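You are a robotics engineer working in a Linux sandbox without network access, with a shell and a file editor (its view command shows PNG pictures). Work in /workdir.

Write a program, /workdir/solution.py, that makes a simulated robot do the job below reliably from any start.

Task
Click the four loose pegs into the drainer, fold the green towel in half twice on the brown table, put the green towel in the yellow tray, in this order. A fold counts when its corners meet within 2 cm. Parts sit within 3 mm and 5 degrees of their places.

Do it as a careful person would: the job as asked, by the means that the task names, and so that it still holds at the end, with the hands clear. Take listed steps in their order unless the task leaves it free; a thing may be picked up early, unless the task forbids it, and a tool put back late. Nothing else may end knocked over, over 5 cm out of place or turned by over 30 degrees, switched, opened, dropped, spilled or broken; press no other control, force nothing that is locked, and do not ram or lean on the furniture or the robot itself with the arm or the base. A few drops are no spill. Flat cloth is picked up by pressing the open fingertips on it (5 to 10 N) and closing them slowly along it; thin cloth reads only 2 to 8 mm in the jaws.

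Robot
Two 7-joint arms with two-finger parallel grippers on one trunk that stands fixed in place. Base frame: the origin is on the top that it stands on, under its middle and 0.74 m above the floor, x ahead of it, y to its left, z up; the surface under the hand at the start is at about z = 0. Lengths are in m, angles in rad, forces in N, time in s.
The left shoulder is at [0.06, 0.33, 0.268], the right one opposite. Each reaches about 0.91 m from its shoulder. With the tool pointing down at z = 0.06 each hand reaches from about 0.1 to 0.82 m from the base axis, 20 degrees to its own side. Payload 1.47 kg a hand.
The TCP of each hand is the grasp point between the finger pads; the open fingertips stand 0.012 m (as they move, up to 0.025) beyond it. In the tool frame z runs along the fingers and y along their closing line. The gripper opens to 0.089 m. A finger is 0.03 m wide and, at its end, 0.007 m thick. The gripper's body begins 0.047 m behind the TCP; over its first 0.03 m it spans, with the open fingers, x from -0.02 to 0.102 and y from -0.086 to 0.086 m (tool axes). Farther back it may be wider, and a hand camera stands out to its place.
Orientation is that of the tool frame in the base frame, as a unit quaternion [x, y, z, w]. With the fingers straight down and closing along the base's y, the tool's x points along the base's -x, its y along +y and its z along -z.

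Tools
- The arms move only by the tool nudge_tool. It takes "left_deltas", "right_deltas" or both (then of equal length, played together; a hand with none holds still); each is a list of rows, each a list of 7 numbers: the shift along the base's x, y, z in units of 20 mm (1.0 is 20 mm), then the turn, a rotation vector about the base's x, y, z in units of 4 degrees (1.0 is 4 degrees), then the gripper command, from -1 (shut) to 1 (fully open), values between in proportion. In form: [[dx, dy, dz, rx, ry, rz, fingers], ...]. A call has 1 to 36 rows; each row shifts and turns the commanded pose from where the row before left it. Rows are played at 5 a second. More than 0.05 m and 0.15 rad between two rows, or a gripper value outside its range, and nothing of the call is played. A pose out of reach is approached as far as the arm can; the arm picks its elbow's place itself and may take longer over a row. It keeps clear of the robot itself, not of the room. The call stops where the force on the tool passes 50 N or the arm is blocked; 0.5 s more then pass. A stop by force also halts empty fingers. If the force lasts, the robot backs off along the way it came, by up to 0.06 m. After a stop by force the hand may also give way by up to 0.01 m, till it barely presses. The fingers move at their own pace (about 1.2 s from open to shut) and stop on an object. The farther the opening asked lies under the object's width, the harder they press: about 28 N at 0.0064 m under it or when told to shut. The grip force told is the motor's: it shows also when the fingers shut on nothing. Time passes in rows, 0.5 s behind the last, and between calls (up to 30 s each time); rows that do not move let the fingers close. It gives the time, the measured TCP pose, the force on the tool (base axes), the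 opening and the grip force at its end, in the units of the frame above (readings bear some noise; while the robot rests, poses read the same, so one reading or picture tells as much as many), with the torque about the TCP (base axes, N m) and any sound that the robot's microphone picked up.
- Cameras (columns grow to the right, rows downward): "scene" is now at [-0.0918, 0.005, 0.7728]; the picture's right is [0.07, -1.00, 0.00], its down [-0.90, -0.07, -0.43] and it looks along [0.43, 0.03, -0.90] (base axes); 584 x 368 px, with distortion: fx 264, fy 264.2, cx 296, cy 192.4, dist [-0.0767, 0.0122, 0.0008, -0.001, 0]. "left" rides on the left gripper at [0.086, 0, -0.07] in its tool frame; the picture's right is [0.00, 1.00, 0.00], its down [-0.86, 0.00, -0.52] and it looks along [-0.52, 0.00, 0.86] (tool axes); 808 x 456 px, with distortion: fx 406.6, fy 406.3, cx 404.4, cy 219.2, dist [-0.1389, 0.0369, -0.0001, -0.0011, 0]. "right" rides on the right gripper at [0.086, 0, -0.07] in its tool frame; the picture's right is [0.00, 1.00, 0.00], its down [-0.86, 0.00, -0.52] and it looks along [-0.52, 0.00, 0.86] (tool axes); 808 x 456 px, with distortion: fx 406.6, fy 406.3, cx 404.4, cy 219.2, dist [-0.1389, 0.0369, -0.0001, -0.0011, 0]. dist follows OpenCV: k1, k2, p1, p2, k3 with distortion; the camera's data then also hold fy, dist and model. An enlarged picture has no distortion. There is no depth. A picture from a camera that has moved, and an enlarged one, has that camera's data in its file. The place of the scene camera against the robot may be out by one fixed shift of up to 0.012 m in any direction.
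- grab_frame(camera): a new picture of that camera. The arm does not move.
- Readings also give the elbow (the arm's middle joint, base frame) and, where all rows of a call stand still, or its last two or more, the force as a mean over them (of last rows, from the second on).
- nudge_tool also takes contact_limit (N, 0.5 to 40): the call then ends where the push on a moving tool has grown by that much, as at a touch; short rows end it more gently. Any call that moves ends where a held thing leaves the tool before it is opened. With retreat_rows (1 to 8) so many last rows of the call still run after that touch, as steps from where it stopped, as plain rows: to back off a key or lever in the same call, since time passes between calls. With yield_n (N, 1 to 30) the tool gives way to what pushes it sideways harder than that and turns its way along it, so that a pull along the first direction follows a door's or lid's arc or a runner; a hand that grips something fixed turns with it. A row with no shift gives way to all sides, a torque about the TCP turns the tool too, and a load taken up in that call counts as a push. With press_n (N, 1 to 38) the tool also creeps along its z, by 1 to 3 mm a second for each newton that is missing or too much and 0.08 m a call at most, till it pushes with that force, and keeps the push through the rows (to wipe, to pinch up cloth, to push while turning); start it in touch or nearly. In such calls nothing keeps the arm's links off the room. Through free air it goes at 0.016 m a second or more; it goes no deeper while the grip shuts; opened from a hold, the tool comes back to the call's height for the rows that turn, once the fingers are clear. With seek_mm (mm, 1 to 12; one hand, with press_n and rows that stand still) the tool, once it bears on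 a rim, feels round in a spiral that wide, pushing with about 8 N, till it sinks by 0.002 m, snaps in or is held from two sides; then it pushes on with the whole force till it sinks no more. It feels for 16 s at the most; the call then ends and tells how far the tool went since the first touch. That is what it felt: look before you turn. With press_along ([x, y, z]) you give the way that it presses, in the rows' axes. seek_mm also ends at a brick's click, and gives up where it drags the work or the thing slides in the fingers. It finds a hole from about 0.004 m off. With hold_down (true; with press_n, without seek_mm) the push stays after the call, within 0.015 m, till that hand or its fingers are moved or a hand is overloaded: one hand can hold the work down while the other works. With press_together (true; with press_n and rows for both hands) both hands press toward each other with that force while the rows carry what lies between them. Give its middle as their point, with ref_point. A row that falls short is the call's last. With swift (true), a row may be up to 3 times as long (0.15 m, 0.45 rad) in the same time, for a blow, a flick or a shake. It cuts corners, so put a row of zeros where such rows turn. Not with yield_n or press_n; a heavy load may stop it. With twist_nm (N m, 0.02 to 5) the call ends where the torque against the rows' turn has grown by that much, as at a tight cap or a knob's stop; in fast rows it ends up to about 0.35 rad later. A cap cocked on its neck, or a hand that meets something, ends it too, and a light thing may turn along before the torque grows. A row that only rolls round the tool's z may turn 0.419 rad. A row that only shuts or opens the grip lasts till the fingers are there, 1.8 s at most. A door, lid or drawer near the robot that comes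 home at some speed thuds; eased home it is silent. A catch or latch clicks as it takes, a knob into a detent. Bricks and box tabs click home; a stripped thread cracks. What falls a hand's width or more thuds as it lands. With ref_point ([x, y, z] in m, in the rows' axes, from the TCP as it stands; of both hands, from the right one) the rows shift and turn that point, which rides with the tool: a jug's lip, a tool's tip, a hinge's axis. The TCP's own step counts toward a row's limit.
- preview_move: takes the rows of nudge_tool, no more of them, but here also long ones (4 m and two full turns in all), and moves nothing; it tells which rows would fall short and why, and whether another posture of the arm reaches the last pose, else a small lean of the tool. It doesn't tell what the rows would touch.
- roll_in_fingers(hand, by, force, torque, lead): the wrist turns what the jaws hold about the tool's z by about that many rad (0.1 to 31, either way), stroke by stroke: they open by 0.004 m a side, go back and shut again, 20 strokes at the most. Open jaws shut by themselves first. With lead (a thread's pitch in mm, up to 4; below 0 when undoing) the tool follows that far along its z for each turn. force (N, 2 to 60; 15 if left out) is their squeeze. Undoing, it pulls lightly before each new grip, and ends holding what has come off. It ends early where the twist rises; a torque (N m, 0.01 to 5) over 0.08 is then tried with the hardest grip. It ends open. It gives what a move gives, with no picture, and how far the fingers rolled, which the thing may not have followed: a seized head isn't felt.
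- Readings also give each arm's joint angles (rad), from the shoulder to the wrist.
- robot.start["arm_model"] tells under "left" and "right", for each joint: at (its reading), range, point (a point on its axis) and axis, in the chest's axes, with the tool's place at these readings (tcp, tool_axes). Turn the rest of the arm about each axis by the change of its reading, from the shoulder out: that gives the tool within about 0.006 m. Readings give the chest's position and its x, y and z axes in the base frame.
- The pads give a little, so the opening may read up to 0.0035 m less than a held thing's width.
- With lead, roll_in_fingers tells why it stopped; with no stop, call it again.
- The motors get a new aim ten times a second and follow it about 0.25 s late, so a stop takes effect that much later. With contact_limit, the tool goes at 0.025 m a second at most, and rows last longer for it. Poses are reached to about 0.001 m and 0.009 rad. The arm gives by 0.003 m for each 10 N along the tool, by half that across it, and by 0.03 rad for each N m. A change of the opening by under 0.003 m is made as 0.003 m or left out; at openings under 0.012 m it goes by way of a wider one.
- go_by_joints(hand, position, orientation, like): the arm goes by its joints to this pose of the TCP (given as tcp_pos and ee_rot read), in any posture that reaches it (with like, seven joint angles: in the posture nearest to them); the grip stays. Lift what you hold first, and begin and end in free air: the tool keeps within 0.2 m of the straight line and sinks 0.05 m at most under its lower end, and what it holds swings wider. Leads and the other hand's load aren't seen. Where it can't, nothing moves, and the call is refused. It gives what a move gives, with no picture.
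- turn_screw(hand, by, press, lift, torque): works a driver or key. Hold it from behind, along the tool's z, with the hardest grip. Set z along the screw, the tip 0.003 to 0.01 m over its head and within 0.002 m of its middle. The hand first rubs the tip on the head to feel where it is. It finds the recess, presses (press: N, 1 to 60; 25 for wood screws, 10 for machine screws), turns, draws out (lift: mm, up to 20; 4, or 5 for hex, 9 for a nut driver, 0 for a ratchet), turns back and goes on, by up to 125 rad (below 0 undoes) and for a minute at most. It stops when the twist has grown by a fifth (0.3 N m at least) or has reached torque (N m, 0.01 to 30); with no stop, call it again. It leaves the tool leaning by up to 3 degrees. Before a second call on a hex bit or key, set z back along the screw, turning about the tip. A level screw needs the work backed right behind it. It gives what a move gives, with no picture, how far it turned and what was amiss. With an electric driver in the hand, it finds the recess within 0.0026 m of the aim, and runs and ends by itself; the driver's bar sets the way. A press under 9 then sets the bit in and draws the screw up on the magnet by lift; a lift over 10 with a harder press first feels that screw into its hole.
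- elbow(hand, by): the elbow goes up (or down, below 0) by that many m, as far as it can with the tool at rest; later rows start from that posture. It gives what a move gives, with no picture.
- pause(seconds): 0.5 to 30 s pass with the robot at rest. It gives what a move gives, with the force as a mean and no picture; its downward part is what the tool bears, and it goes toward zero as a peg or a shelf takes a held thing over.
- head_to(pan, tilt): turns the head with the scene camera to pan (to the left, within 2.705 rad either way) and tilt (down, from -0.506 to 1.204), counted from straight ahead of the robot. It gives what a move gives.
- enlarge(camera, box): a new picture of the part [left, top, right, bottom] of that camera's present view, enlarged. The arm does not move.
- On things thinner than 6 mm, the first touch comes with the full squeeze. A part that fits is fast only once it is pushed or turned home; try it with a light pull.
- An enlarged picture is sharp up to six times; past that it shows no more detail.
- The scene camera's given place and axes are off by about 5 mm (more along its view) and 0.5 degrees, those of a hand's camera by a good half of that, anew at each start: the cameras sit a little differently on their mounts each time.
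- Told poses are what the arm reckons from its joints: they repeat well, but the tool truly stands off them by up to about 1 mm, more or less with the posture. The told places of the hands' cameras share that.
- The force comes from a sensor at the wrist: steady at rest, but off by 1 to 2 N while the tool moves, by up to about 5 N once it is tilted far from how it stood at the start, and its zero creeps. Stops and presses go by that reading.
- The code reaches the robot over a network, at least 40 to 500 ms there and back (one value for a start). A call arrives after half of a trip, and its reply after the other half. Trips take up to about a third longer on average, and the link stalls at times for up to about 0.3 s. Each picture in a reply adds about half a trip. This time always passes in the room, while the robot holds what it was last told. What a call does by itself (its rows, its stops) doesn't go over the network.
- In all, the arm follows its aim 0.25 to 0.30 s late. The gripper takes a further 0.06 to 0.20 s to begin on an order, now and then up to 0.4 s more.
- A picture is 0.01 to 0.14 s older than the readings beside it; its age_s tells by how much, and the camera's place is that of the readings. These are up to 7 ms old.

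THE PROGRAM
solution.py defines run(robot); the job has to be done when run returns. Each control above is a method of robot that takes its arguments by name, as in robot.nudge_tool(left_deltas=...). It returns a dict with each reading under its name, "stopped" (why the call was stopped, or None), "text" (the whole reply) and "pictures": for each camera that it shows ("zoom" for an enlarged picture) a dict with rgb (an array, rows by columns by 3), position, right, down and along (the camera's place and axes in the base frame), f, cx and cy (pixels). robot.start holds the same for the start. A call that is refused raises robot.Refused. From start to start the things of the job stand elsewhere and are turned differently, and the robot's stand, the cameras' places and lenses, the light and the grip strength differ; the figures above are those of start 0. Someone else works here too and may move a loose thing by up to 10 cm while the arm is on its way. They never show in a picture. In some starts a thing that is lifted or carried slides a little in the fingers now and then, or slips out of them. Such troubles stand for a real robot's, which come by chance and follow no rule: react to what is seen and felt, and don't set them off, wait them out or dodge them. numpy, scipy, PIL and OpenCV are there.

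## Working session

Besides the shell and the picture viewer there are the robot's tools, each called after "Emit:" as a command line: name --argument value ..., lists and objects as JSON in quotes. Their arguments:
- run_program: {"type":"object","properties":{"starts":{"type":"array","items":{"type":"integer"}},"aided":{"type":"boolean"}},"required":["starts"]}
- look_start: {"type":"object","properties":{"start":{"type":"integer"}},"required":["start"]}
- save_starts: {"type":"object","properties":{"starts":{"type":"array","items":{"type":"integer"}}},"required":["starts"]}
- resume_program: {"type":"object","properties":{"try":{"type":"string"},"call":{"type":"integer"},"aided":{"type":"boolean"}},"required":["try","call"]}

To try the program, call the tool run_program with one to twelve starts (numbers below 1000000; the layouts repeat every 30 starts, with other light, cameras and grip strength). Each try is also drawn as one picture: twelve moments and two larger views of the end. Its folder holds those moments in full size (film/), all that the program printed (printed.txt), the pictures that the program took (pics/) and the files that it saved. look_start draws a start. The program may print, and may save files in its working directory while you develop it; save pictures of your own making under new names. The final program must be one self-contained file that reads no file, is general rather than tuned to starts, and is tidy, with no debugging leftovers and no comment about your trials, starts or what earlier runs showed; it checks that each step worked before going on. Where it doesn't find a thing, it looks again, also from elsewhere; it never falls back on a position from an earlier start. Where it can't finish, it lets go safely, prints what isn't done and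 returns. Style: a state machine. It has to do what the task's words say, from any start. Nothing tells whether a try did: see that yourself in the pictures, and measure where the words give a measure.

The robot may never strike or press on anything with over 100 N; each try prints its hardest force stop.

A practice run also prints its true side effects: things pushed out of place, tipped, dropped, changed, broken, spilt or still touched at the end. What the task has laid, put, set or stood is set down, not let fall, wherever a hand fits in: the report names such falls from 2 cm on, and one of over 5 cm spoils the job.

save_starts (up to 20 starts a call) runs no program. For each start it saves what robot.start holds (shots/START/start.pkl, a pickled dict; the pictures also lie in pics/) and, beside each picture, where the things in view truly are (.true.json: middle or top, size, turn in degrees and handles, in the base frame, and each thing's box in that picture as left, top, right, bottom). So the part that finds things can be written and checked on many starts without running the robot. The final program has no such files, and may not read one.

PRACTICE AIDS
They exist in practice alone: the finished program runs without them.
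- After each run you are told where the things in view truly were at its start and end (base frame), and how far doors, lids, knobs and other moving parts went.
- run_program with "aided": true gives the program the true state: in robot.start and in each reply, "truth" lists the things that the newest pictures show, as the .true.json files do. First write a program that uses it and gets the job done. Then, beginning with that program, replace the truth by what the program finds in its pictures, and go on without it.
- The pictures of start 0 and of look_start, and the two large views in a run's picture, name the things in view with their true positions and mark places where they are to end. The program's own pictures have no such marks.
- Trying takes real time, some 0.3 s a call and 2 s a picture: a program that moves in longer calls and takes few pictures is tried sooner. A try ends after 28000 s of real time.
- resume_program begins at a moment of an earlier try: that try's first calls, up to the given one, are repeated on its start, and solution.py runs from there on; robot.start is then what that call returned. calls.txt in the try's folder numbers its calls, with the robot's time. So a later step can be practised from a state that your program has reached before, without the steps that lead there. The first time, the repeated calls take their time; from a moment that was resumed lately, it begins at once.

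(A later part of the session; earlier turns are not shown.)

```bash
cd /workdir && cat src/60_spread.py
```

```text
# ---------------------------------------------------------------- the job: spreading the towel
WORKTOP = ((-0.05, -0.75), (0.66, 0.75))
HOVER_Z = 0.12
HANDS_APART = 0.235         # the room that one hand needs beside the other
ASTRIDE = 0.044             # the opening from which a ridge is pinched up
NEARLY_SHUT = 0.007         # the opening at which the outer layers of a bunch can still slide out
ONE_LAYER = (0.0018, 0.003)     # the openings that a ridge of one layer gives
BUNCH = 0.005               # a wider opening means a bunch, which stays twisted for as long as it is held
HEAP_AREA = 0.03            # a towel that covers less than this has nothing but bunches to be taken by
CORNER_GAP = 0.008          # a corner that ends farther than this from where it should is turned over
NOSE_TURN = np.radians(40)  # between a long edge and a ridge that points at its corner
IRON_INSIDE, IRON_STROKE = 0.058, 0.07
# Trailing the towel from one hand: ahead of the patch's far edge, from its middle toward the hand's own side, height.
LANE = ((-0.03, -0.23, 0.435), (-0.12, -0.09, 0.39), (-0.15, 0.245, 0.19))
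LANE_DOWN = (-0.15, 0.15, 0.05)
# Trailing the towel from both hands: ahead of the patch's far edge, and above the height where it touches down.
SPREADING = ((0.09, 0.02), (0.0, -0.03), (-0.13, -0.11), (-0.18, -0.15), (-0.2, -0.18))


def footprint(xy, az):
    """The middles and radii of discs that cover a hand as seen from above."""
    return Box(xy, az, None).place([(0.0, 0.0), (0.0, 0.035), (0.0, -0.035), (0.08, 0.0)]), np.array([0.05, 0.035, 0.035, 0.03])


class Spreader(RoomMaker):
    """The states that get the crumpled towel flat, by moving one hand after the other to its free corners."""

    def __init__(self, robot):
        super().__init__(robot)
        self.holder = None                              # the hand that took the towel last
        self.by_long_edge = False                       # whether the hands hold the two ends of a long edge
        self.left_at = None                             # where a hand let go of a part that is best not taken again
        self.facing = dict.fromkeys(HANDS, True)        # whether a hand's camera is on the towel's side of its grip
        self.missing = dict.fromkeys(HANDS, np.inf)     # how much of the corner by a hand's grip is turned over

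    def on_hem(self, hand):
        """Whether the hand took the towel at a short edge."""
        return np.isfinite(self.missing[hand])

    def turned(self, hand, place, turn, slant=0.0):
        """The hand at a place, its ridge pointing toward the other hand as far as turn allows, and back by slant."""
        az = -SIDE[hand] * (slant + (turn if self.facing[hand] else -np.pi / 2))
        return easy(hand, place, np.clip(az, *(radial(hand, place) + np.radians([-155, 155]))))

    def abreast(self, ahead, span, z):
        """Both hands side by side, turned toward each other as far as there is room between them."""
        share, ahead = np.interp(span, (0.17, 0.26), (0, 1)), min(ahead, 0.52 - self.far)
        poses = {hand: self.turned(hand, self.spot(ahead, SIDE[hand] * span / 2, z), share * np.pi / 2,
                                   share * NOSE_TURN * (self.by_long_edge and not self.on_hem(hand))) for hand in HANDS}
        return {hand: pose._replace(p=pose.p - at(TIPS * pose.lean, 0.0)) for hand, pose in poses.items()}

    def together(self, *stages, **options):
        self.arms.raise_elbows()
        return self.arms.travel({hand: [stage[hand] for stage in stages] for hand in HANDS}, **options)

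    def span(self):
        return distance(*(self.arms.place(hand) for hand in HANDS))

    def zoom_in(self, low, high):
        """The towel within these bounds, as the head sees it."""
        bounds = at(list(itertools.product(*zip(low, high))), 0.0)
        cloth = Cloth(self.arms.enlarge("scene", self.head_view, bounds, 4), low, high)
        note_truth(self.arms)
        return cloth

    def from_above(self, hand, middle=None):
        """The towel round a place, or on the patch, as an empty hand sees it from high above."""
        middle = self.spot(-0.11, 0.0, 0.0)[:2] if middle is None else middle
        place = np.array([np.clip(middle[0] + 0.12, 0.3, 0.48), middle[1] + 0.07 * SIDE[hand], 0.4])
        self.move_over({hand: Pose(place - at(0.2 * easy(hand, place).lean, 0.0), 0.0)})
        front = self.table.centre[0] + TABLE_SIZE[0] / 2
        cloth = Cloth(self.arms.look(hand), middle - (0.3, 0.36), (min(middle[0] + 0.26, front + 0.02), middle[1] + 0.36))
        note_truth(self.arms)
        return cloth

    def find_towel(self):
        """The towel wherever on the table it lies: found by the head or by looking round, then seen from above."""
        self.park(*HANDS)
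        cloth = self.zoom_in(*WORKTOP)
        if cloth.area < 0.004:
            cloth = max((Cloth(view, *WORKTOP, 0.003) for view in self.look_round()), key=lambda seen: seen.area)
            self.park(*HANDS)
        if cloth.area >= 0.004:
            middle = (cloth.outline.min(0) + cloth.outline.max(0)) / 2
            cloth = self.from_above("left" if middle[1] > 0 else "right", middle)
            self.park(*HANDS)
        if cloth.area < 0.004:
            raise Setback("the towel was not found")
        return cloth

    # pinching
    def hand_fits(self, hand, xy, az, opening):
        """Whether the hand can stand on the table there."""
        frame, other = Box(xy, az, None), self.arms.pose(OTHER[hand])
        body = frame.place([(0.105, 0.025), (0.105, -0.025), (0.0, 0.07), (0.0, -0.07), (-0.04, 0.0)])
        tips = frame.place(list(itertools.product((-0.016, 0.016), np.linspace(-1, 1, 15) * (opening / 2 + 0.008))))
        (own, radii), (others, _) = footprint(xy, az), footprint(other.p[:2], other.az)
        between = np.linalg.norm(own[:, None] - others, axis=-1) - radii[:, None] - radii
        return (0.215 < distance(xy, BASE[hand]) < 0.70 and abs(wrap(az - radial(hand, xy))) < np.radians(160)
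                and self.has_room(body) and MAST.outside(body).min() > 0.02
                and between.min() > 0.03
                and np.linalg.norm(body - BASE[OTHER[hand]], axis=1).min() > 0.11
                and self.table.outside(tips).max() < 0.012 and np.abs(self.tray.outside(tips) + 0.002).min() > 0.004
                and min(box.outside(tips).min() for box in (self.block, self.drainer)) > 0.002)

    def ridge_pose(self, hand, ridge):
        """The hand astride a ridge, its camera on the towel's side if there is room; None if it does not fit."""
        return next((Pose(at(ridge.xy, TIPS), az) for az in (ridge.az, ridge.az + np.pi)
                     if self.hand_fits(hand, ridge.xy, az, ASTRIDE)), None)

    def holds(self, hand):
        return self.arms.asked[hand] < 0.02 and self.arms.opening(hand) > 0.0012

    def check_holds(self, *hands):
        if not all(self.holds(hand) for hand in hands):
            raise Slipped("the towel slipped out")

    def let_go(self, *hands):
        for hand in hands:
            if self.holds(hand) and self.arms.opening(hand) > BUNCH:
                self.left_at = self.arms.place(hand)[:2]
        self.arms.grip({hand: ASTRIDE for hand in hands})

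    def touch_down(self, hand, pose, opening):
        self.arms.go(hand, raised(hand, pose, 0.09), pose._replace(p=at(pose.p, 0.05)), step=0.03, opening=opening)
        self.arms.go(hand, pose._replace(p=at(pose.p, 0.012)), contact_limit=4, slack=0.02)

    def nip(self, poses, opening=ASTRIDE):
        """Presses the open fingertips on the cloth and closes them slowly; tells whether they all hold it."""
        arms = self.arms
        for hand, pose in poses.items():
            self.touch_down(hand, pose, opening)
        felt = [arms.place(h)[2] for h in poses]
        arms.ease_fingers(dict.fromkeys(poses, np.zeros(2)), [*np.arange(opening, 0.0115, -0.004), NEARLY_SHUT],
                          press_n=10, press_along=[0, 0, -1])
        felt += [arms.opening(h) for h in poses]
        for rise in (0.004, 0.03, 0.04):
            with contextlib.suppress(Slipped):
                arms.travel({hand: [arms.shifted(hand, rise * UP)] for hand in poses}, step=0.02, slack=0.02)
            felt += [arms.opening(h) for h in poses]
            if len(poses) > 1 or all(arms.opening(hand) < NEARLY_SHUT + 0.001 for hand in poses):
                break
        arms.grip(dict.fromkeys(poses, 0.0))
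        note("nipped", list(poses), felt, "w", [arms.opening(h) for h in poses], [arms.place(h) for h in poses])
        return all(arms.opening(hand) > ONE_LAYER[0] for hand in poses)

    def iron(self, hand, square):
        """Pins the cloth behind a turned corner and strokes the other finger out over it; tells whether it could."""
        arms, inward = self.arms, direction(square.inward)
        xy = square.tip + IRON_INSIDE * inward
        for az in sorted(square.inward + np.array([-0.5, 0.5]) * np.pi, key=lambda az: abs(wrap(az - arms.pose(hand).az))):
            if self.hand_fits(hand, xy - IRON_STROKE / 2 * inward, az, IRON_STROKE):
                pose = Pose(at(xy, TIPS), az, -np.radians(3) * inward)
                arms.go(hand, raised(hand, pose, arms.place(hand)[2]), opening=0.0, slack=0.02)
                arms.grip({hand: 0.0})
                self.touch_down(hand, pose, 0.0)
                arms.ease_fingers({hand: inward}, np.linspace(0.0, IRON_STROKE, 20), press_n=7, press_along=[0, 0, -1])
                arms.go(hand, arms.shifted(hand, 0.02 * UP), step=0.01, slack=0.02)
                arms.go(hand, raised(hand, pose, HOVER_Z), step=0.03, slack=0.02)
                note("ironed", hand)
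                return True
        return False

    def close_look(self, hand, cloth, corner, opening):
        """Hovers over a corner's ridge; gives the towel and that corner as seen from there, None if it isn't."""
        arms, pose = self.arms, self.ridge_pose(hand, cloth.ridge(corner))
        if pose is None:
            return cloth, None
        if distance(arms.place(hand)[:2], pose.p[:2]) > 0.06:
            self.move_over({hand: pose})
        arms.go(hand, raised(hand, pose, HOVER_Z), opening=opening, slack=0.02)
        cloth = cloth_near(arms.look(hand), corner.tip, 0.11)
        near = [c for c in cloth.corners() if distance(c.tip, corner.tip) < 0.045 and abs(wrap(c.inward - corner.inward)) < 1]
        corner = min(near, key=lambda c: distance(c.tip, corner.tip) + 0.01 * c.angle, default=None)
        note("corner", hand, corner and tuple(corner), corner and cloth.ridge(corner)[:2], corner and cloth.missing(cloth.ridge(corner)), true_near(corner))
        return cloth, corner

    def pinch(self, hand, cloth, corner, hem_only=False):
        """Pinches the towel near a corner after a close look at it, wider after a miss; tells whether it holds."""
        arms = self.arms
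        for opening in (ASTRIDE, ASTRIDE + 0.008, ASTRIDE + 0.016):
            cloth, corner = self.close_look(hand, cloth, corner, opening)
            ridge = corner and cloth.ridge(corner)
            if opening == ASTRIDE and ridge and CORNER_GAP < cloth.missing(ridge) < np.inf and self.iron(hand, ridge.square):
                cloth, corner = self.close_look(hand, cloth, corner, opening)
                ridge = corner and cloth.ridge(corner)
            pose = ridge and (ridge.square or not hem_only) and self.ridge_pose(hand, ridge)
            if not (pose and arms.reachable({hand: [raised(hand, pose, 0.08), pose]})):
                break
            if self.nip({hand: pose}, opening):
                self.holder, self.facing[hand], self.by_long_edge, self.left_at = hand, pose.az == ridge.az, False, None
                self.missing[hand] = cloth.missing(ridge) + HEM_ALONG * (arms.opening(hand) > ONE_LAYER[1])
                return True
            self.let_go(hand)
        self.park(hand)
        return False

    def ear(self, cloth, picker, held):
        """The free corner, within the picker's reach, that a long edge lying on top joins to the place held; or None."""
        ears = []
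        for corner in cloth.corners():
            ridge = cloth.hem_ridge(corner)
            if ridge and SIDE[picker] * (ridge.xy[1] - held[1]) > 0.18 and self.ridge_pose(picker, ridge):
                line = Box((ridge.xy + held) / 2, heading(held - ridge.xy), np.array([distance(ridge.xy, held), 0.09]))
                run, agreement = cloth.stripe_run(line)
                joined_up, aim = agreement * np.cos(2 * (run - line.yaw)), abs(wrap(ridge.az - line.yaw))
                note("ear", picker, corner.tip, line.size[0], joined_up, aim, true_near(corner))
                if 0.27 < line.size[0] < 0.39 and joined_up > 0.45 and aim < 0.35:
                    ears.append((joined_up - aim - 0.2 * corner.angle, corner))
        return max(ears, key=lambda ear: ear[0])[1] if ears else None

    def second_corner(self, cloth, picker, ridge):
        """Another free corner on the picker's side of a ridge, not on the same short edge; or None."""
        for corner in cloth.corners():
            other = cloth.hem_ridge(corner)
            if (other and SIDE[picker] * (other.xy[1] - ridge.xy[1]) > 0.05 and abs(wrap(other.az - ridge.az)) > 1
                    and SIDE[picker] * (corner.tip[1] - self.mid) > HANDS_APART - PATCH[1] / 2
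                    and self.ridge_pose(picker, other)):
                return corner
        return None

    # states
    def take_corner(self, cloth, single=False):
        """Takes the towel, as it lies, by two free corners if it can, else by one corner, an end or its middle."""
        arms, choices, left_at = self.arms, [], self.left_at
        for corner, hand in itertools.product(cloth.corners(), HANDS):
            ridge = cloth.ridge(corner)
            if self.ridge_pose(hand, ridge):
                ear = None if single else self.ear(cloth, OTHER[hand], ridge.xy)
                second = ear or (self.second_corner(cloth, OTHER[hand], ridge) if ridge.square and not single else None)
                if ridge.square:
                    outward = SIDE[hand] * across(direction(ridge.az)) @ (corner.tip - ridge.xy) > 0
                    merit = 3 + 8 * (corner.tip[0] - self.far) + (2.5 if ear else 1.5 if second else 0.6 * outward)
                else:
                    merit = 4.3 if ear else 4 * distance(corner.tip, cloth.outline.mean(0))
                if left_at is not None:
                    merit += 12 * distance(corner.tip, left_at)
                choices.append((merit - 0.15 * corner.angle + 3 * SIDE[hand] * self.mid - 0.3 * distance(corner.tip, BASE[hand]),
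                                hand, corner, second, bool(ear)))
        for _, hand, corner, second, long_edge in sorted(choices, key=lambda choice: -choice[0])[:4]:
            if not self.pinch(hand, cloth, corner):
                continue
            if arms.opening(hand) > BUNCH and cloth.area > HEAP_AREA and left_at is None:
                self.let_go(hand)
                return self.size_up
            if not (long_edge and arms.opening(hand) < BUNCH or second and self.on_hem(hand)):
                return self.take_tail
            aside = HANDS_APART - SIDE[hand] * (arms.place(hand)[1] - second.tip[1])
            note("second", second.tip, long_edge, aside)
            if aside > 0:
                arms.go(hand, arms.shifted(hand, aside * np.array([-0.4, SIDE[hand], 0.0])), step=0.02, slack=0.02)
            if not self.pinch(OTHER[hand], cloth, second, hem_only=True):
                return self.take_tail
            self.by_long_edge = long_edge
            return self.open_up
        return self.take_middle(cloth)

    def take_middle(self, cloth):
        depth = cv2.distanceTransform(cloth.mask, cv2.DIST_L2, 3)
        for xy, hand in itertools.product(cloth.grid.place(peaks(depth, 10, 6)), HANDS):
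            pose = self.ridge_pose(hand, Ridge(xy, radial(hand, xy)))
            if pose:
                self.move_over({hand: pose})
                if self.nip({hand: pose}, ASTRIDE + 0.016):
                    self.holder, self.facing[hand], self.missing[hand] = hand, True, np.inf
                    return self.take_tail
                self.let_go(hand)
                self.park(hand)
        raise Setback("the towel could not be pinched")

    def in_lane(self, hand, ahead, along, z, turn=np.pi / 4):
        """A pose over the lane that crosses the patch toward the hand's own side; lower where it has to end early."""
        early = max(along + SIDE[hand] * self.mid - 0.485, 0.0)
        place = self.spot(ahead, (along - early) * SIDE[hand], max(z - early, min(z, 0.1)))
        place[1] = np.clip(place[1], BASE[hand][1] - 0.64, BASE[hand][1] + 0.64)
        return self.turned(hand, place, turn)

    def draw_out(self, end):
        """Lifts the towel by the one hand that holds it, and trails it on to the table along that hand's lane."""
        arms, hand = self.arms, self.holder
        self.park(OTHER[hand])
        start, lane = arms.pose(hand), [self.in_lane(hand, *point) for point in LANE[:-1]]
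        arms.go(hand, easy(hand, at(start.p + (lane[0].p - start.p) / 3, max(start.p[2], 0.38)), start.az), step=0.025)
        self.check_holds(hand)
        arms.raise_elbows()
        arms.swing_to(hand, lane[0], step=0.03, slack=0.03)
        arms.raise_elbows()
        arms.go(hand, lane[1], self.in_lane(hand, *end, turn=0.0), step=0.03)

    def take_tail(self):
        """The hanging towel ends in one of its corners: trails that on to the table and pinches it."""
        arms, holder, picker = self.arms, self.holder, OTHER[self.holder]
        self.draw_out(LANE[-1])
        self.check_holds(holder)
        cloth = self.from_above(picker)
        ends = sorted((SIDE[holder] * corner.tip[1] + 0.02 * corner.angle - 0.05 * bool(cloth.hem_ridge(corner)), k, corner)
                      for k, corner in enumerate(cloth.corners()))
        if any(self.pinch(picker, cloth, corner) for rank, _, corner in ends[:3] if rank < ends[0][0] + 0.07):
            return self.open_up
        note("no tail")
        arms.go(holder, self.in_lane(holder, *LANE_DOWN, turn=0.0), step=0.03)
        self.let_go(holder)
        self.left_at = arms.place(holder)[:2]
        return self.size_up

    def trail(self, span):
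        """Lets the towel down from both hands, drawing it toward the robot so that nothing is tucked under."""
        hang = np.interp(span, (0.17, 0.28), (0.335, 0.228))
        self.together(self.abreast(-0.03, span, hang + 0.07), self.abreast(SPREADING[0][0], span, hang + 0.055), step=0.03)
        self.together(*(self.abreast(ahead, span, hang + rise) for ahead, rise in SPREADING), step=0.022, slack=0.02)

    def open_up(self):
        """Draws the towel taut between both hands and trails it on to the patch.

        Held by opposite corners it then lies double, and the upper half's stripes lead to the hand that stays."""
        self.together(self.abreast(-0.06, np.clip(self.span(), 0.18, 0.26), 0.33), step=0.03)
        self.together(self.abreast(-0.06, 0.42, 0.33), contact_limit=2)
        note("stretch", self.span(), [self.arms.opening(h) for h in HANDS], self.facing, self.missing)
        self.check_holds(*HANDS)
        self.trail(self.span() - 0.008)
        self.check_holds(*HANDS)
        cloth = self.zoom_in(self.spot(-0.31, -0.29, 0.0)[:2], self.spot(0.1, 0.29, 0.0)[:2])
        run, _ = cloth.stripe_run(Box(self.spot(-0.12, 0.0, 0.0)[:2], 0.0, np.array([0.14, 0.3])))
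        self.holder = "left" if run > np.pi / 2 else "right"
        note("tilt", np.degrees(run) - 90)
        if abs(run - np.pi / 2) > 0.1 and not self.by_long_edge:
            return self.take_ear
        self.let_go(*HANDS)
        return self.size_up

    def take_ear(self):
        """The other hand moves to the free corner that shares a long edge with the holder's."""
        holder, picker = self.holder, OTHER[self.holder]
        self.let_go(picker)
        cloth = self.from_above(picker)
        ear = self.ear(cloth, picker, self.arms.place(holder)[:2])
        if ear and self.pinch(picker, cloth, ear, hem_only=True):
            self.by_long_edge = True
            return self.open_up
        self.let_go(holder)
        return self.size_up
```

```bash
cd /workdir && cat src/65_fold.py src/90_run.py
```

```text
# ---------------------------------------------------------------- the job: folding the towel
LAID_Z = 0.036
# From a hanging fold's touch-down to its place: the share of the way that is left, and the share of the height.
TRAILING = ((1.0, 1.0), (0.7, 0.87), (0.42, 0.55), (0.15, 0.16), (0.0, 0.0))
# At those stages, how much higher the hand over the tray is: it starts low, so that the rim sweeps the hems back.
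OVER_RIM = (0.026, 0.0, 0.01, 0.02, 0.026, 0.026)
# The once folded towel's end is laid well over the tray's rim, then drawn back until it no longer droops.
LAID_OVER, OVERHANG = 0.036, 0.0205
END_GRIP = 0.05             # where that end is taken, from its corners
END_OPENING = 0.036
# How far the fingers lean before and after they shut on an end; the more layers, the less they may be bent up.
END_LEANS, PACKET_LEANS = np.radians([47, 47]), np.radians([54, 63])
TWO_LAYERS = (0.0021, 0.004)    # the openings that it gives
STAYS = 0.150               # this much of the towel stays on the table, which brings the second fold just over the rim


def trailing(end, back, hang, drag):
    """Places for a hand that lays what hangs from it down behind itself."""
    run, top = hang - TIPS + drag, hang + 0.004
    return [at(end + run * back, top + 0.04), *(at(end + left * run * back, LAID_Z + high * (top - LAID_Z))
                                                for left, high in TRAILING)]


def pad_at(place, az, lean, toward, opening):
    """The pose that has the tip of the lower pad at that place, the fingers slanting toward a direction."""
    back, upper = at(-np.sin(lean) * toward, np.cos(lean)), at(np.cos(lean) * toward, np.sin(lean))
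    reach = np.interp(opening, (0.0, 0.045, MAX_OPENING), (TIPS, 0.0215, 0.012))
    return Pose(place + reach * back + opening / 2 * upper, az, lean * toward)


class Folder(Spreader):
    """The states that fold the towel twice and lay it in the tray."""

    def __init__(self, robot):
        super().__init__(robot)
        self.tolerance = CORNER_GAP     # how much of a corner may be missing; it grows if one will not lie flat

    def corners_whole(self):
        return max(self.missing.values()) < self.tolerance

    def look_down(self, hand, xy, az):
        above = easy(hand, at(xy, 0.175), az)
        if distance(self.arms.place(hand), above.p) > 0.04:
            self.move_over({hand: above})
        self.arms.go(hand, above, opening=ASTRIDE, slack=0.02)
        return self.arms.look(hand)

    def far_corner(self, hand, edge, outside=False):
        """A close view of the short edge on the hand's side, and its far corner as it would lie if flat, or None."""
        inward, along = -SIDE[hand] * direction(edge.yaw), across(direction(edge.yaw))
        tip = edge.centre - edge.size[0] / 2 * inward
        xy, az = (tip + 0.025 * along - 0.055 * inward, heading(-along)) if outside else (tip + 0.11 * along, heading(inward))
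        cloth = cloth_near(self.look_down(hand, xy, az), tip + 0.11 * along, 0.2)
        for run, depth in ((inward, along), (along, inward)):
            tip = tip + (cloth.edge(tip, run, depth, (0.03, 0.08)) + FRINGE) * depth
        note("outside corner" if outside else "far corner", hand, tip, np.isfinite(tip).all() and (cloth.gap(tip), true_near(Corner(tip, 0, 0))))
        return cloth, Corner(tip, heading(inward + along), np.pi / 2) if np.isfinite(tip).all() else None

    def lies_down(self, hand, edge):
        """Whether the far corner lies on the table: one that stands up looks cut off from outside."""
        cloth, corner = self.far_corner(hand, edge, outside=True)
        return corner is not None and cloth.gap(corner.tip) < self.tolerance

    def astride_middle(self, hand, edge):
        """The hand on the towel's middle line at the short edge on its side; None unless that edge lies straight."""
        inward, along = -SIDE[hand] * direction(edge.yaw), across(direction(edge.yaw))
        lies_down = self.lies_down(hand, edge)
        cloth, corner = self.far_corner(hand, edge)
        if corner and cloth.gap(corner.tip) > CORNER_GAP and self.iron(hand, corner):
            cloth, corner = self.far_corner(hand, edge)
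        if corner is None:
            return None
        self.missing[hand] = max(self.missing[hand], cloth.gap(corner.tip))
        middle, runs = TOWEL[1] / 2, np.arange(0.05, 0.3, 0.002)
        inside = cloth.edge(corner.tip, along, inward, (middle - 0.02, middle + 0.02), 0.035)
        stripe = cloth.stripe(corner.tip + 0.01 * inward, along, inward, middle - 0.025, middle + 0.02)
        depth = runs[np.argmin(cloth.profile(cloth.mask, corner.tip, along, inward, runs, (0.03, 0.045, 0.06)) > 0.5)]
        note("end", hand, corner.tip, "stripe", stripe, "depth", depth, "inside", inside)
        if not (lies_down and abs(stripe - middle) < 0.011 and depth > 0.212 and np.isfinite(inside)):
            return None
        xy = corner.tip + stripe_side(middle, stripe) * along + (inside + HEM_INSIDE) * inward
        return Pose(at(xy, TIPS), heading(inward)) if self.hand_fits(hand, xy, heading(inward), ASTRIDE) else None

    def size_up(self):
        """Looks at how the towel lies. If it is flat, both hands take its middle line; else it is spread further."""
        cloth = self.find_towel()
        patch = Grid(self.spot(-0.2, -0.19, 0.0)[:2], self.spot(0.0, 0.19, 0.0)[:2], 0.005)
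        if cloth.view.sample(yellowness(cloth.view), patch.level(TRAY_RIM)).mean() > 0.03:
            raise Setback("the tray stands on the towel's patch")
        edge = cloth.far_edge()
        note("edge", tuple(edge), cloth.area, self.missing)
        flat = abs(edge.size[0] - TOWEL[0]) < 0.025 and edge.size[1] > 0.25 and cloth.area > 0.068
        if not (flat and self.corners_whole()):
            return self.take_corner(cloth)
        self.slide_tray(self.tray_aside)
        poses = {hand: self.astride_middle(hand, edge) for hand in HANDS}
        if all(poses.values()) and self.corners_whole():
            if self.nip(poses):
                return self.fold_once
            self.let_go(*HANDS)
            return self.size_up
        self.park(*HANDS)
        turn_over = not self.corners_whole()
        self.tolerance += 0.001
        return self.take_corner(cloth, single=turn_over)

    def fold_once(self):
        """Lifts the towel by its middle line and trails it down double, one end on the tray's rim."""
        arms, side = self.arms, SIDE[self.tray_hand]
        half = np.array([0.0, self.span() / 2 + 0.0015, 0.0])
        self.together({hand: easy(hand, at(arms.place(hand), 0.18), arms.pose(hand).az) for hand in HANDS}, step=0.015)
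        arms.look("left")
        end = self.tray.centre + (0.055, -side * (TRAY_SIZE[0] / 2 - LAID_OVER + HEM_INSIDE + half[1]))
        way = [{hand: easy(hand, place + SIDE[hand] * half + (hand == self.tray_hand) * higher * UP, -SIDE[hand] * np.pi / 2)
                for hand in HANDS}
               for place, higher in zip(trailing(end, direction(np.pi), TOWEL[1] / 2 + 0.013, 0.065), OVER_RIM)]
        way = [{hand: pose._replace(p=pose.p - at(TIPS * pose.lean, 0.0)) for hand, pose in stage.items()} for stage in way]
        self.together(way[0], step=0.02)
        self.check_holds(*HANDS)
        self.together(*way[1:], step=0.012)
        self.check_holds(*HANDS)
        return self.draw_back

    def leave_fold(self, hand):
        """Opens a hand away from the fold that it holds, and lifts it off."""
        self.arms.ease_fingers({hand: direction(np.pi)}, np.linspace(0.005, 0.054, 8))
        self.arms.go(hand, self.arms.shifted(hand, 0.05 * UP), step=0.025)

    def draw_back(self):
        """The hand at the towel's other end draws it back until a finger fits under the end on the rim."""
        arms, hand, puller = self.arms, self.tray_hand, OTHER[self.tray_hand]
        toward, corner = np.array([0.0, SIDE[puller]]), arms.place(hand)[:2] - (TOWEL[1] / 2 - 0.013, 0.0)
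        self.leave_fold(hand)
        for pull in (0.004, 0.003, 0.003, 0.003, 0.003, 0.004, 0.006):
            arms.go(puller, arms.shifted(puller, at(pull * toward, 0.0)), step=0.005)
            overhang = self.end_on_rim(corner, toward, END_GRIP, TRAY_RIM + 0.003)[2]
            note_truth(arms)
            if overhang < OVERHANG:
                break
        self.leave_fold(puller)
        return self.fold_twice

    def lying_box(self, slack):
        """The rectangle of the folded towel's part that lies flat on the table, pointing away from the tray."""
        cloth = self.from_above(self.tray_hand, self.spot(-0.11, 0.1 * SIDE[self.tray_hand], 0.0)[:2])
        part = self.tray.outside(cloth.outline) > 0.05
        box = box_round(cloth.outline[part] if part.any() else cloth.outline, np.pi / 2)
        width = np.median(cloth.profile(cloth.mask, box.centre, direction(box.yaw), across(direction(box.yaw)),
                                        np.linspace(-0.4, 0.4, 9) * box.size[0], np.arange(-0.15, 0.15, 0.001))) * 0.3
        note("box", tuple(box), "width", width)
        if not 0.0 < width - TOWEL[1] / 2 < slack:
            raise Setback("the towel did not fold as it should")
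        return box._replace(yaw=box.yaw - np.pi * (self.tray_hand == "left"))

    def find_end(self, hand, corner, inward, beside, z):
        """The place on an end of the folded towel, at height z, that lies that far beside the corner at its near edge."""
        along = across(inward) * np.sign(across(inward)[0])
        view = self.look_down(hand, corner + 0.025 * along + 0.02 * inward, heading(along))
        side, end = (cloth_near(view, corner, 0.15, height) for height in (z / 2, z))
        corner = corner + (side.edge(corner, inward, along, (0.015, 0.055), 0.035) + FRINGE + beside) * along
        place = corner + (end.edge(corner, along, inward, (-0.035, 0.015), 0.04) + FRINGE) * inward
        note("end", hand, place)
        if np.isnan(place).any():
            raise Setback("the folded towel's end was not found")
        return place

    def rim_under(self, place, toward, beside=0.0):
        """Where the line through a place leaves the tray in that direction; it may pass that far beside the tray."""
        points = place + np.arange(-0.45, 0.1, 0.0005)[:, None] * toward
        inside = points[self.tray._replace(size=TRAY_SIZE + (0.0, 2 * beside)).outside(points) < 0]
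        if not len(inside):
            raise Setback("the towel does not lie in line with the tray")
        return inside[-1]

    def end_on_rim(self, near, toward, beside, height):
        """A place on the end that overhangs the rim, beside the corner near; the rim's place there; the overhang."""
        end = self.find_end(self.tray_hand, self.rim_under(near, toward, 0.02) - 0.015 * toward, toward, beside, height)
        rim = self.rim_under(end, toward)
        note("overhang", (rim - end) @ toward)
        if not 0.003 < (rim - end) @ toward < 0.04:
            raise Setback("the towel's end does not lie on the tray's rim")
        return end, rim, (rim - end) @ toward

    def find_overhang(self, beside, height, slack):
        """The end and the rim as end_on_rim gives them, and the way along the towel."""
        self.park(OTHER[self.tray_hand])
        box = self.lying_box(slack)
        toward = direction(box.yaw)
        corner = box.centre - box.size[1] / 2 * SIDE[self.tray_hand] * across(toward)
        return *self.end_on_rim(corner, toward, beside, height)[:2], toward

    def take_end(self, rim, toward, leans):
        """Slips the lower finger under the end that overhangs the rim, and closes on it while lifting it."""
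        arms, hand = self.arms, self.tray_hand
        start, az = rim - 0.006 * toward, heading(SIDE[hand] * across(toward))
        self.move_over({hand: Pose(at(start - 0.2 * toward, CLEAR_Z), az)})
        arms.go(hand, *(pad_at(at(start - 0.04 * toward, z), az, leans[0], toward, END_OPENING) for z in (0.08, 0.0135)),
                step=0.025, opening=END_OPENING)
        arms.go(hand, pad_at(at(start, 0.0135), az, leans[0], toward, END_OPENING), step=0.008)
        arms.look(hand)
        stages = np.linspace((0.0, leans[0], END_OPENING), (1.0, leans[1], NEARLY_SHUT), 9)[1:]
        arms.steer(hand, [(pad_at(at(start + 0.004 * share ** 3 * toward, 0.0135 + 0.014 * share), az, lean, toward, width), width)
                          for share, lean, width in stages])
        arms.grip({hand: 0.0})
        note("end held", arms.opening(hand))
        arms.look(hand); note_truth(arms)
        self.check_holds(hand)

    def fold_twice(self):
        """Draws the towel over the rim by half, and turns that half back over on to the other end."""
        arms, hand = self.arms, self.tray_hand
        self.left_at = self.tray.centre + (0.1, 0.1 * SIDE[hand])
        end, rim, toward = self.find_overhang(END_GRIP, TRAY_RIM + 0.003, 0.016)
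        self.take_end(rim, toward, END_LEANS)
        if not TWO_LAYERS[0] < arms.opening(hand) < TWO_LAYERS[1]:
            raise Setback("the towel's end is not held by both its layers, lying flat")
        az, depth = heading(SIDE[hand] * across(toward)), distance(end, rim)
        corner = rim + STAYS * toward - END_GRIP * SIDE[hand] * across(toward)
        pull, excess = 0.206 - depth, np.inf
        for _ in range(5):
            arms.go(hand, pad_at(at(rim - 0.9 * pull * toward, 0.026 + 0.42 * pull), az, np.radians(35), toward, 0.003), step=0.012)
            goal = self.find_end(OTHER[hand], corner, -toward, END_GRIP, 0.003)
            before, excess = excess, (goal - rim) @ toward - STAYS
            note("excess", excess); note_truth(arms)
            if excess < 0.002 or before < 0.009:
                break
            pull += max(0.6 * (excess - 0.005), 0.005)
        self.park(OTHER[hand])
        arms.look(hand)
        self.check_holds(hand)
        toward = unit(goal - rim)
        az = heading(SIDE[hand] * across(toward))
        stop = goal - (max(excess, 0.0) + depth - 0.002) * toward
        hinge, radius = at(rim - 0.016 * toward, 0.025), TOWEL[0] / 2 - depth - 0.005
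        way = [pad_at(hinge + radius * at(-np.sin(lean) * toward, np.cos(lean)), az, 0.55 * lean, toward, 0.003)
               for lean in np.radians([40, 20, 0, -20])]
        way += [pad_at(at(stop - short * toward, z), az, np.radians(lean), toward, 0.003)
                for short, z, lean in ((0.003, 0.03, -20), (0.0, 0.021, -45))]
        arms.go(hand, *way, step=0.015)
        arms.look(hand); note_truth(arms)
        self.check_holds(hand)
        arms.grip({hand: 0.014})
        arms.go(hand, arms.shifted(hand, at(0.03 * toward, 0.003)), arms.shifted(hand, at(0.04 * toward, 0.03)), step=0.008)
        arms.look(hand); note_truth(arms)
        return self.carry

    def carry(self):
        """Takes the folded towel by its last fold and draws it over the rim into the tray."""
        arms, hand = self.arms, self.tray_hand
        end, rim, toward = self.find_overhang(TOWEL[1] / 4, TRAY_RIM + 0.008, 0.023)
        self.take_end(rim, toward, PACKET_LEANS)
        arms.go(hand, arms.shifted(hand, 0.008 * UP))
        back = direction(self.tray.yaw) * np.sign(direction(self.tray.yaw) @ toward)
        az, depth = heading(SIDE[hand] * across(back)), distance(end, rim)
        way = [pad_at(at(self.tray.centre + run * back, z), az, np.radians(lean), back, 0.005)
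               for run, z, lean in ((0.06, 0.036, 40), (-0.03, 0.03, 40), (depth - 0.09, 0.014, 30))]
        arms.go(hand, *way, step=0.012)
        arms.look(hand); note_truth(arms)
        self.check_holds(hand)
        arms.steer(hand, [(pad_at(at(self.tray.centre + (depth - 0.09) * back, 0.014), az, np.radians(30), back, width), width)
                          for width in (0.012, 0.02, 0.028)])
        arms.go(hand, arms.shifted(hand, at(-0.014 * back, 0.006)),
                arms.shifted(hand, at(-0.03 * back, 0.06))._replace(lean=np.radians(15) * back), step=0.008)
        return self.check_towel

    def check_towel(self):
        """Looks whether the towel lies in the tray, has the size that two good folds give, and its ends meet."""
        cloth = cloth_near(self.look_at_tray(), self.tray.centre, 0.24, TRAY_FLOOR + 0.005)
        if cloth.area < 0.015 or self.tray.outside(cloth.green).max() > 0.005:
            raise Setback("the towel does not lie in the tray")
        box = box_round(cloth.green, -SIDE[self.tray_hand] * np.pi / 2)
        note("packet", tuple(box), cloth.area, self.tray.outside(cloth.green).max(), cloth.staggered(box, 0.016)); note_truth(self.arms)
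        if np.abs(box.size - TOWEL / 2).max() > 0.02 or cloth.staggered(box, 0.016):
            raise Setback("the towel in the tray is not neatly folded")
        return self.towel_done

    def put_down(self):
        """After a setback: takes empty hands out of the way, lays down the towel if it is held, and lets go."""
        arms = self.arms
        arms.raise_elbows()
        holding = [hand for hand in HANDS if self.holds(hand)]
        for hand in HANDS:
            if hand not in holding:
                self.let_go(hand)
                arms.go(hand, arms.shifted(hand, (0.0, 0.04 * SIDE[hand] * (self.span() < 0.2), 0.03)), slack=1.0)
                self.park(hand)
        if len(holding) == 2 and any(arms.place(hand)[2] > 0.13 for hand in holding):
            self.trail(min(self.span(), 0.34))
        elif len(holding) == 1 and arms.place(holding[0])[2] > 0.06:
            self.holder = holding[0]
            self.draw_out(LANE_DOWN)
        self.let_go(*HANDS)
        self.missing = dict.fromkeys(HANDS, np.inf)
        return self.make_room
# ---------------------------------------------------------------- the state machine
TIME_LIMIT, SETBACK_LIMIT = 2400.0, 14


class Job(PegWorker, Folder):
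    """Each state is a method that does one step, checks it and returns the next state."""

    def __init__(self, robot):
        super().__init__(robot)
        self.undone = ["the pegs are not all clicked into the drainer", "the towel does not lie folded twice in the tray"]
        self.recovery = self.begin      # the state that follows a setback
        self.setbacks = 0

    def count_sockets(self):
        self.recovery = self.clear_peg_hand
        return super().count_sockets()

    def pegs_done(self):
        self.undone.pop(0)
        self.recovery, self.setbacks = self.put_down, 0
        return self.make_room

    def towel_done(self):
        self.undone.pop(0)
        self.recovery, self.setbacks = self.tidy_up, SETBACK_LIMIT - 2
        return self.tidy_up

    def tidy_up(self):
        """Slides the tray back to where it stood, a little short of the arm's base, and takes the hands away."""
        home = self.tray_home
        if home:
            self.slide_tray(home._replace(centre=home.centre + 0.01 * unit(home.centre - BASE[self.tray_hand])))
            self.tray_home = None
        self.park(*HANDS)
        return None

    def give_up(self):
        """Sets down what is held and takes the hands away."""
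        if self.tray_home:
            self.undone.append("the tray has not been slid back to its place")
        set_down = self.put_peg_back if self.recovery == self.clear_peg_hand and self.holds_peg() else self.put_down
        for step in (set_down, lambda: self.park(*HANDS)):
            try:
                step()
            except Setback as setback:
                print("while clearing away:", setback)

    def work(self, state):
        start = self.arms.reading["t"]
        while state:
            self.trace(state)
            try:
                state = state()
            except Setback as setback:
                print("setback:", setback)
                note("SETBACK", setback)
                self.setbacks += 1
                state = self.recovery
            late = state == self.size_up and self.arms.reading["t"] > start + TIME_LIMIT
            if late or self.setbacks > SETBACK_LIMIT:
                state = self.give_up()
        print("not done: " + "; ".join(self.undone) if self.undone else "done")


def run(robot):
    job = Job(robot)
    job.work(job.begin)
```

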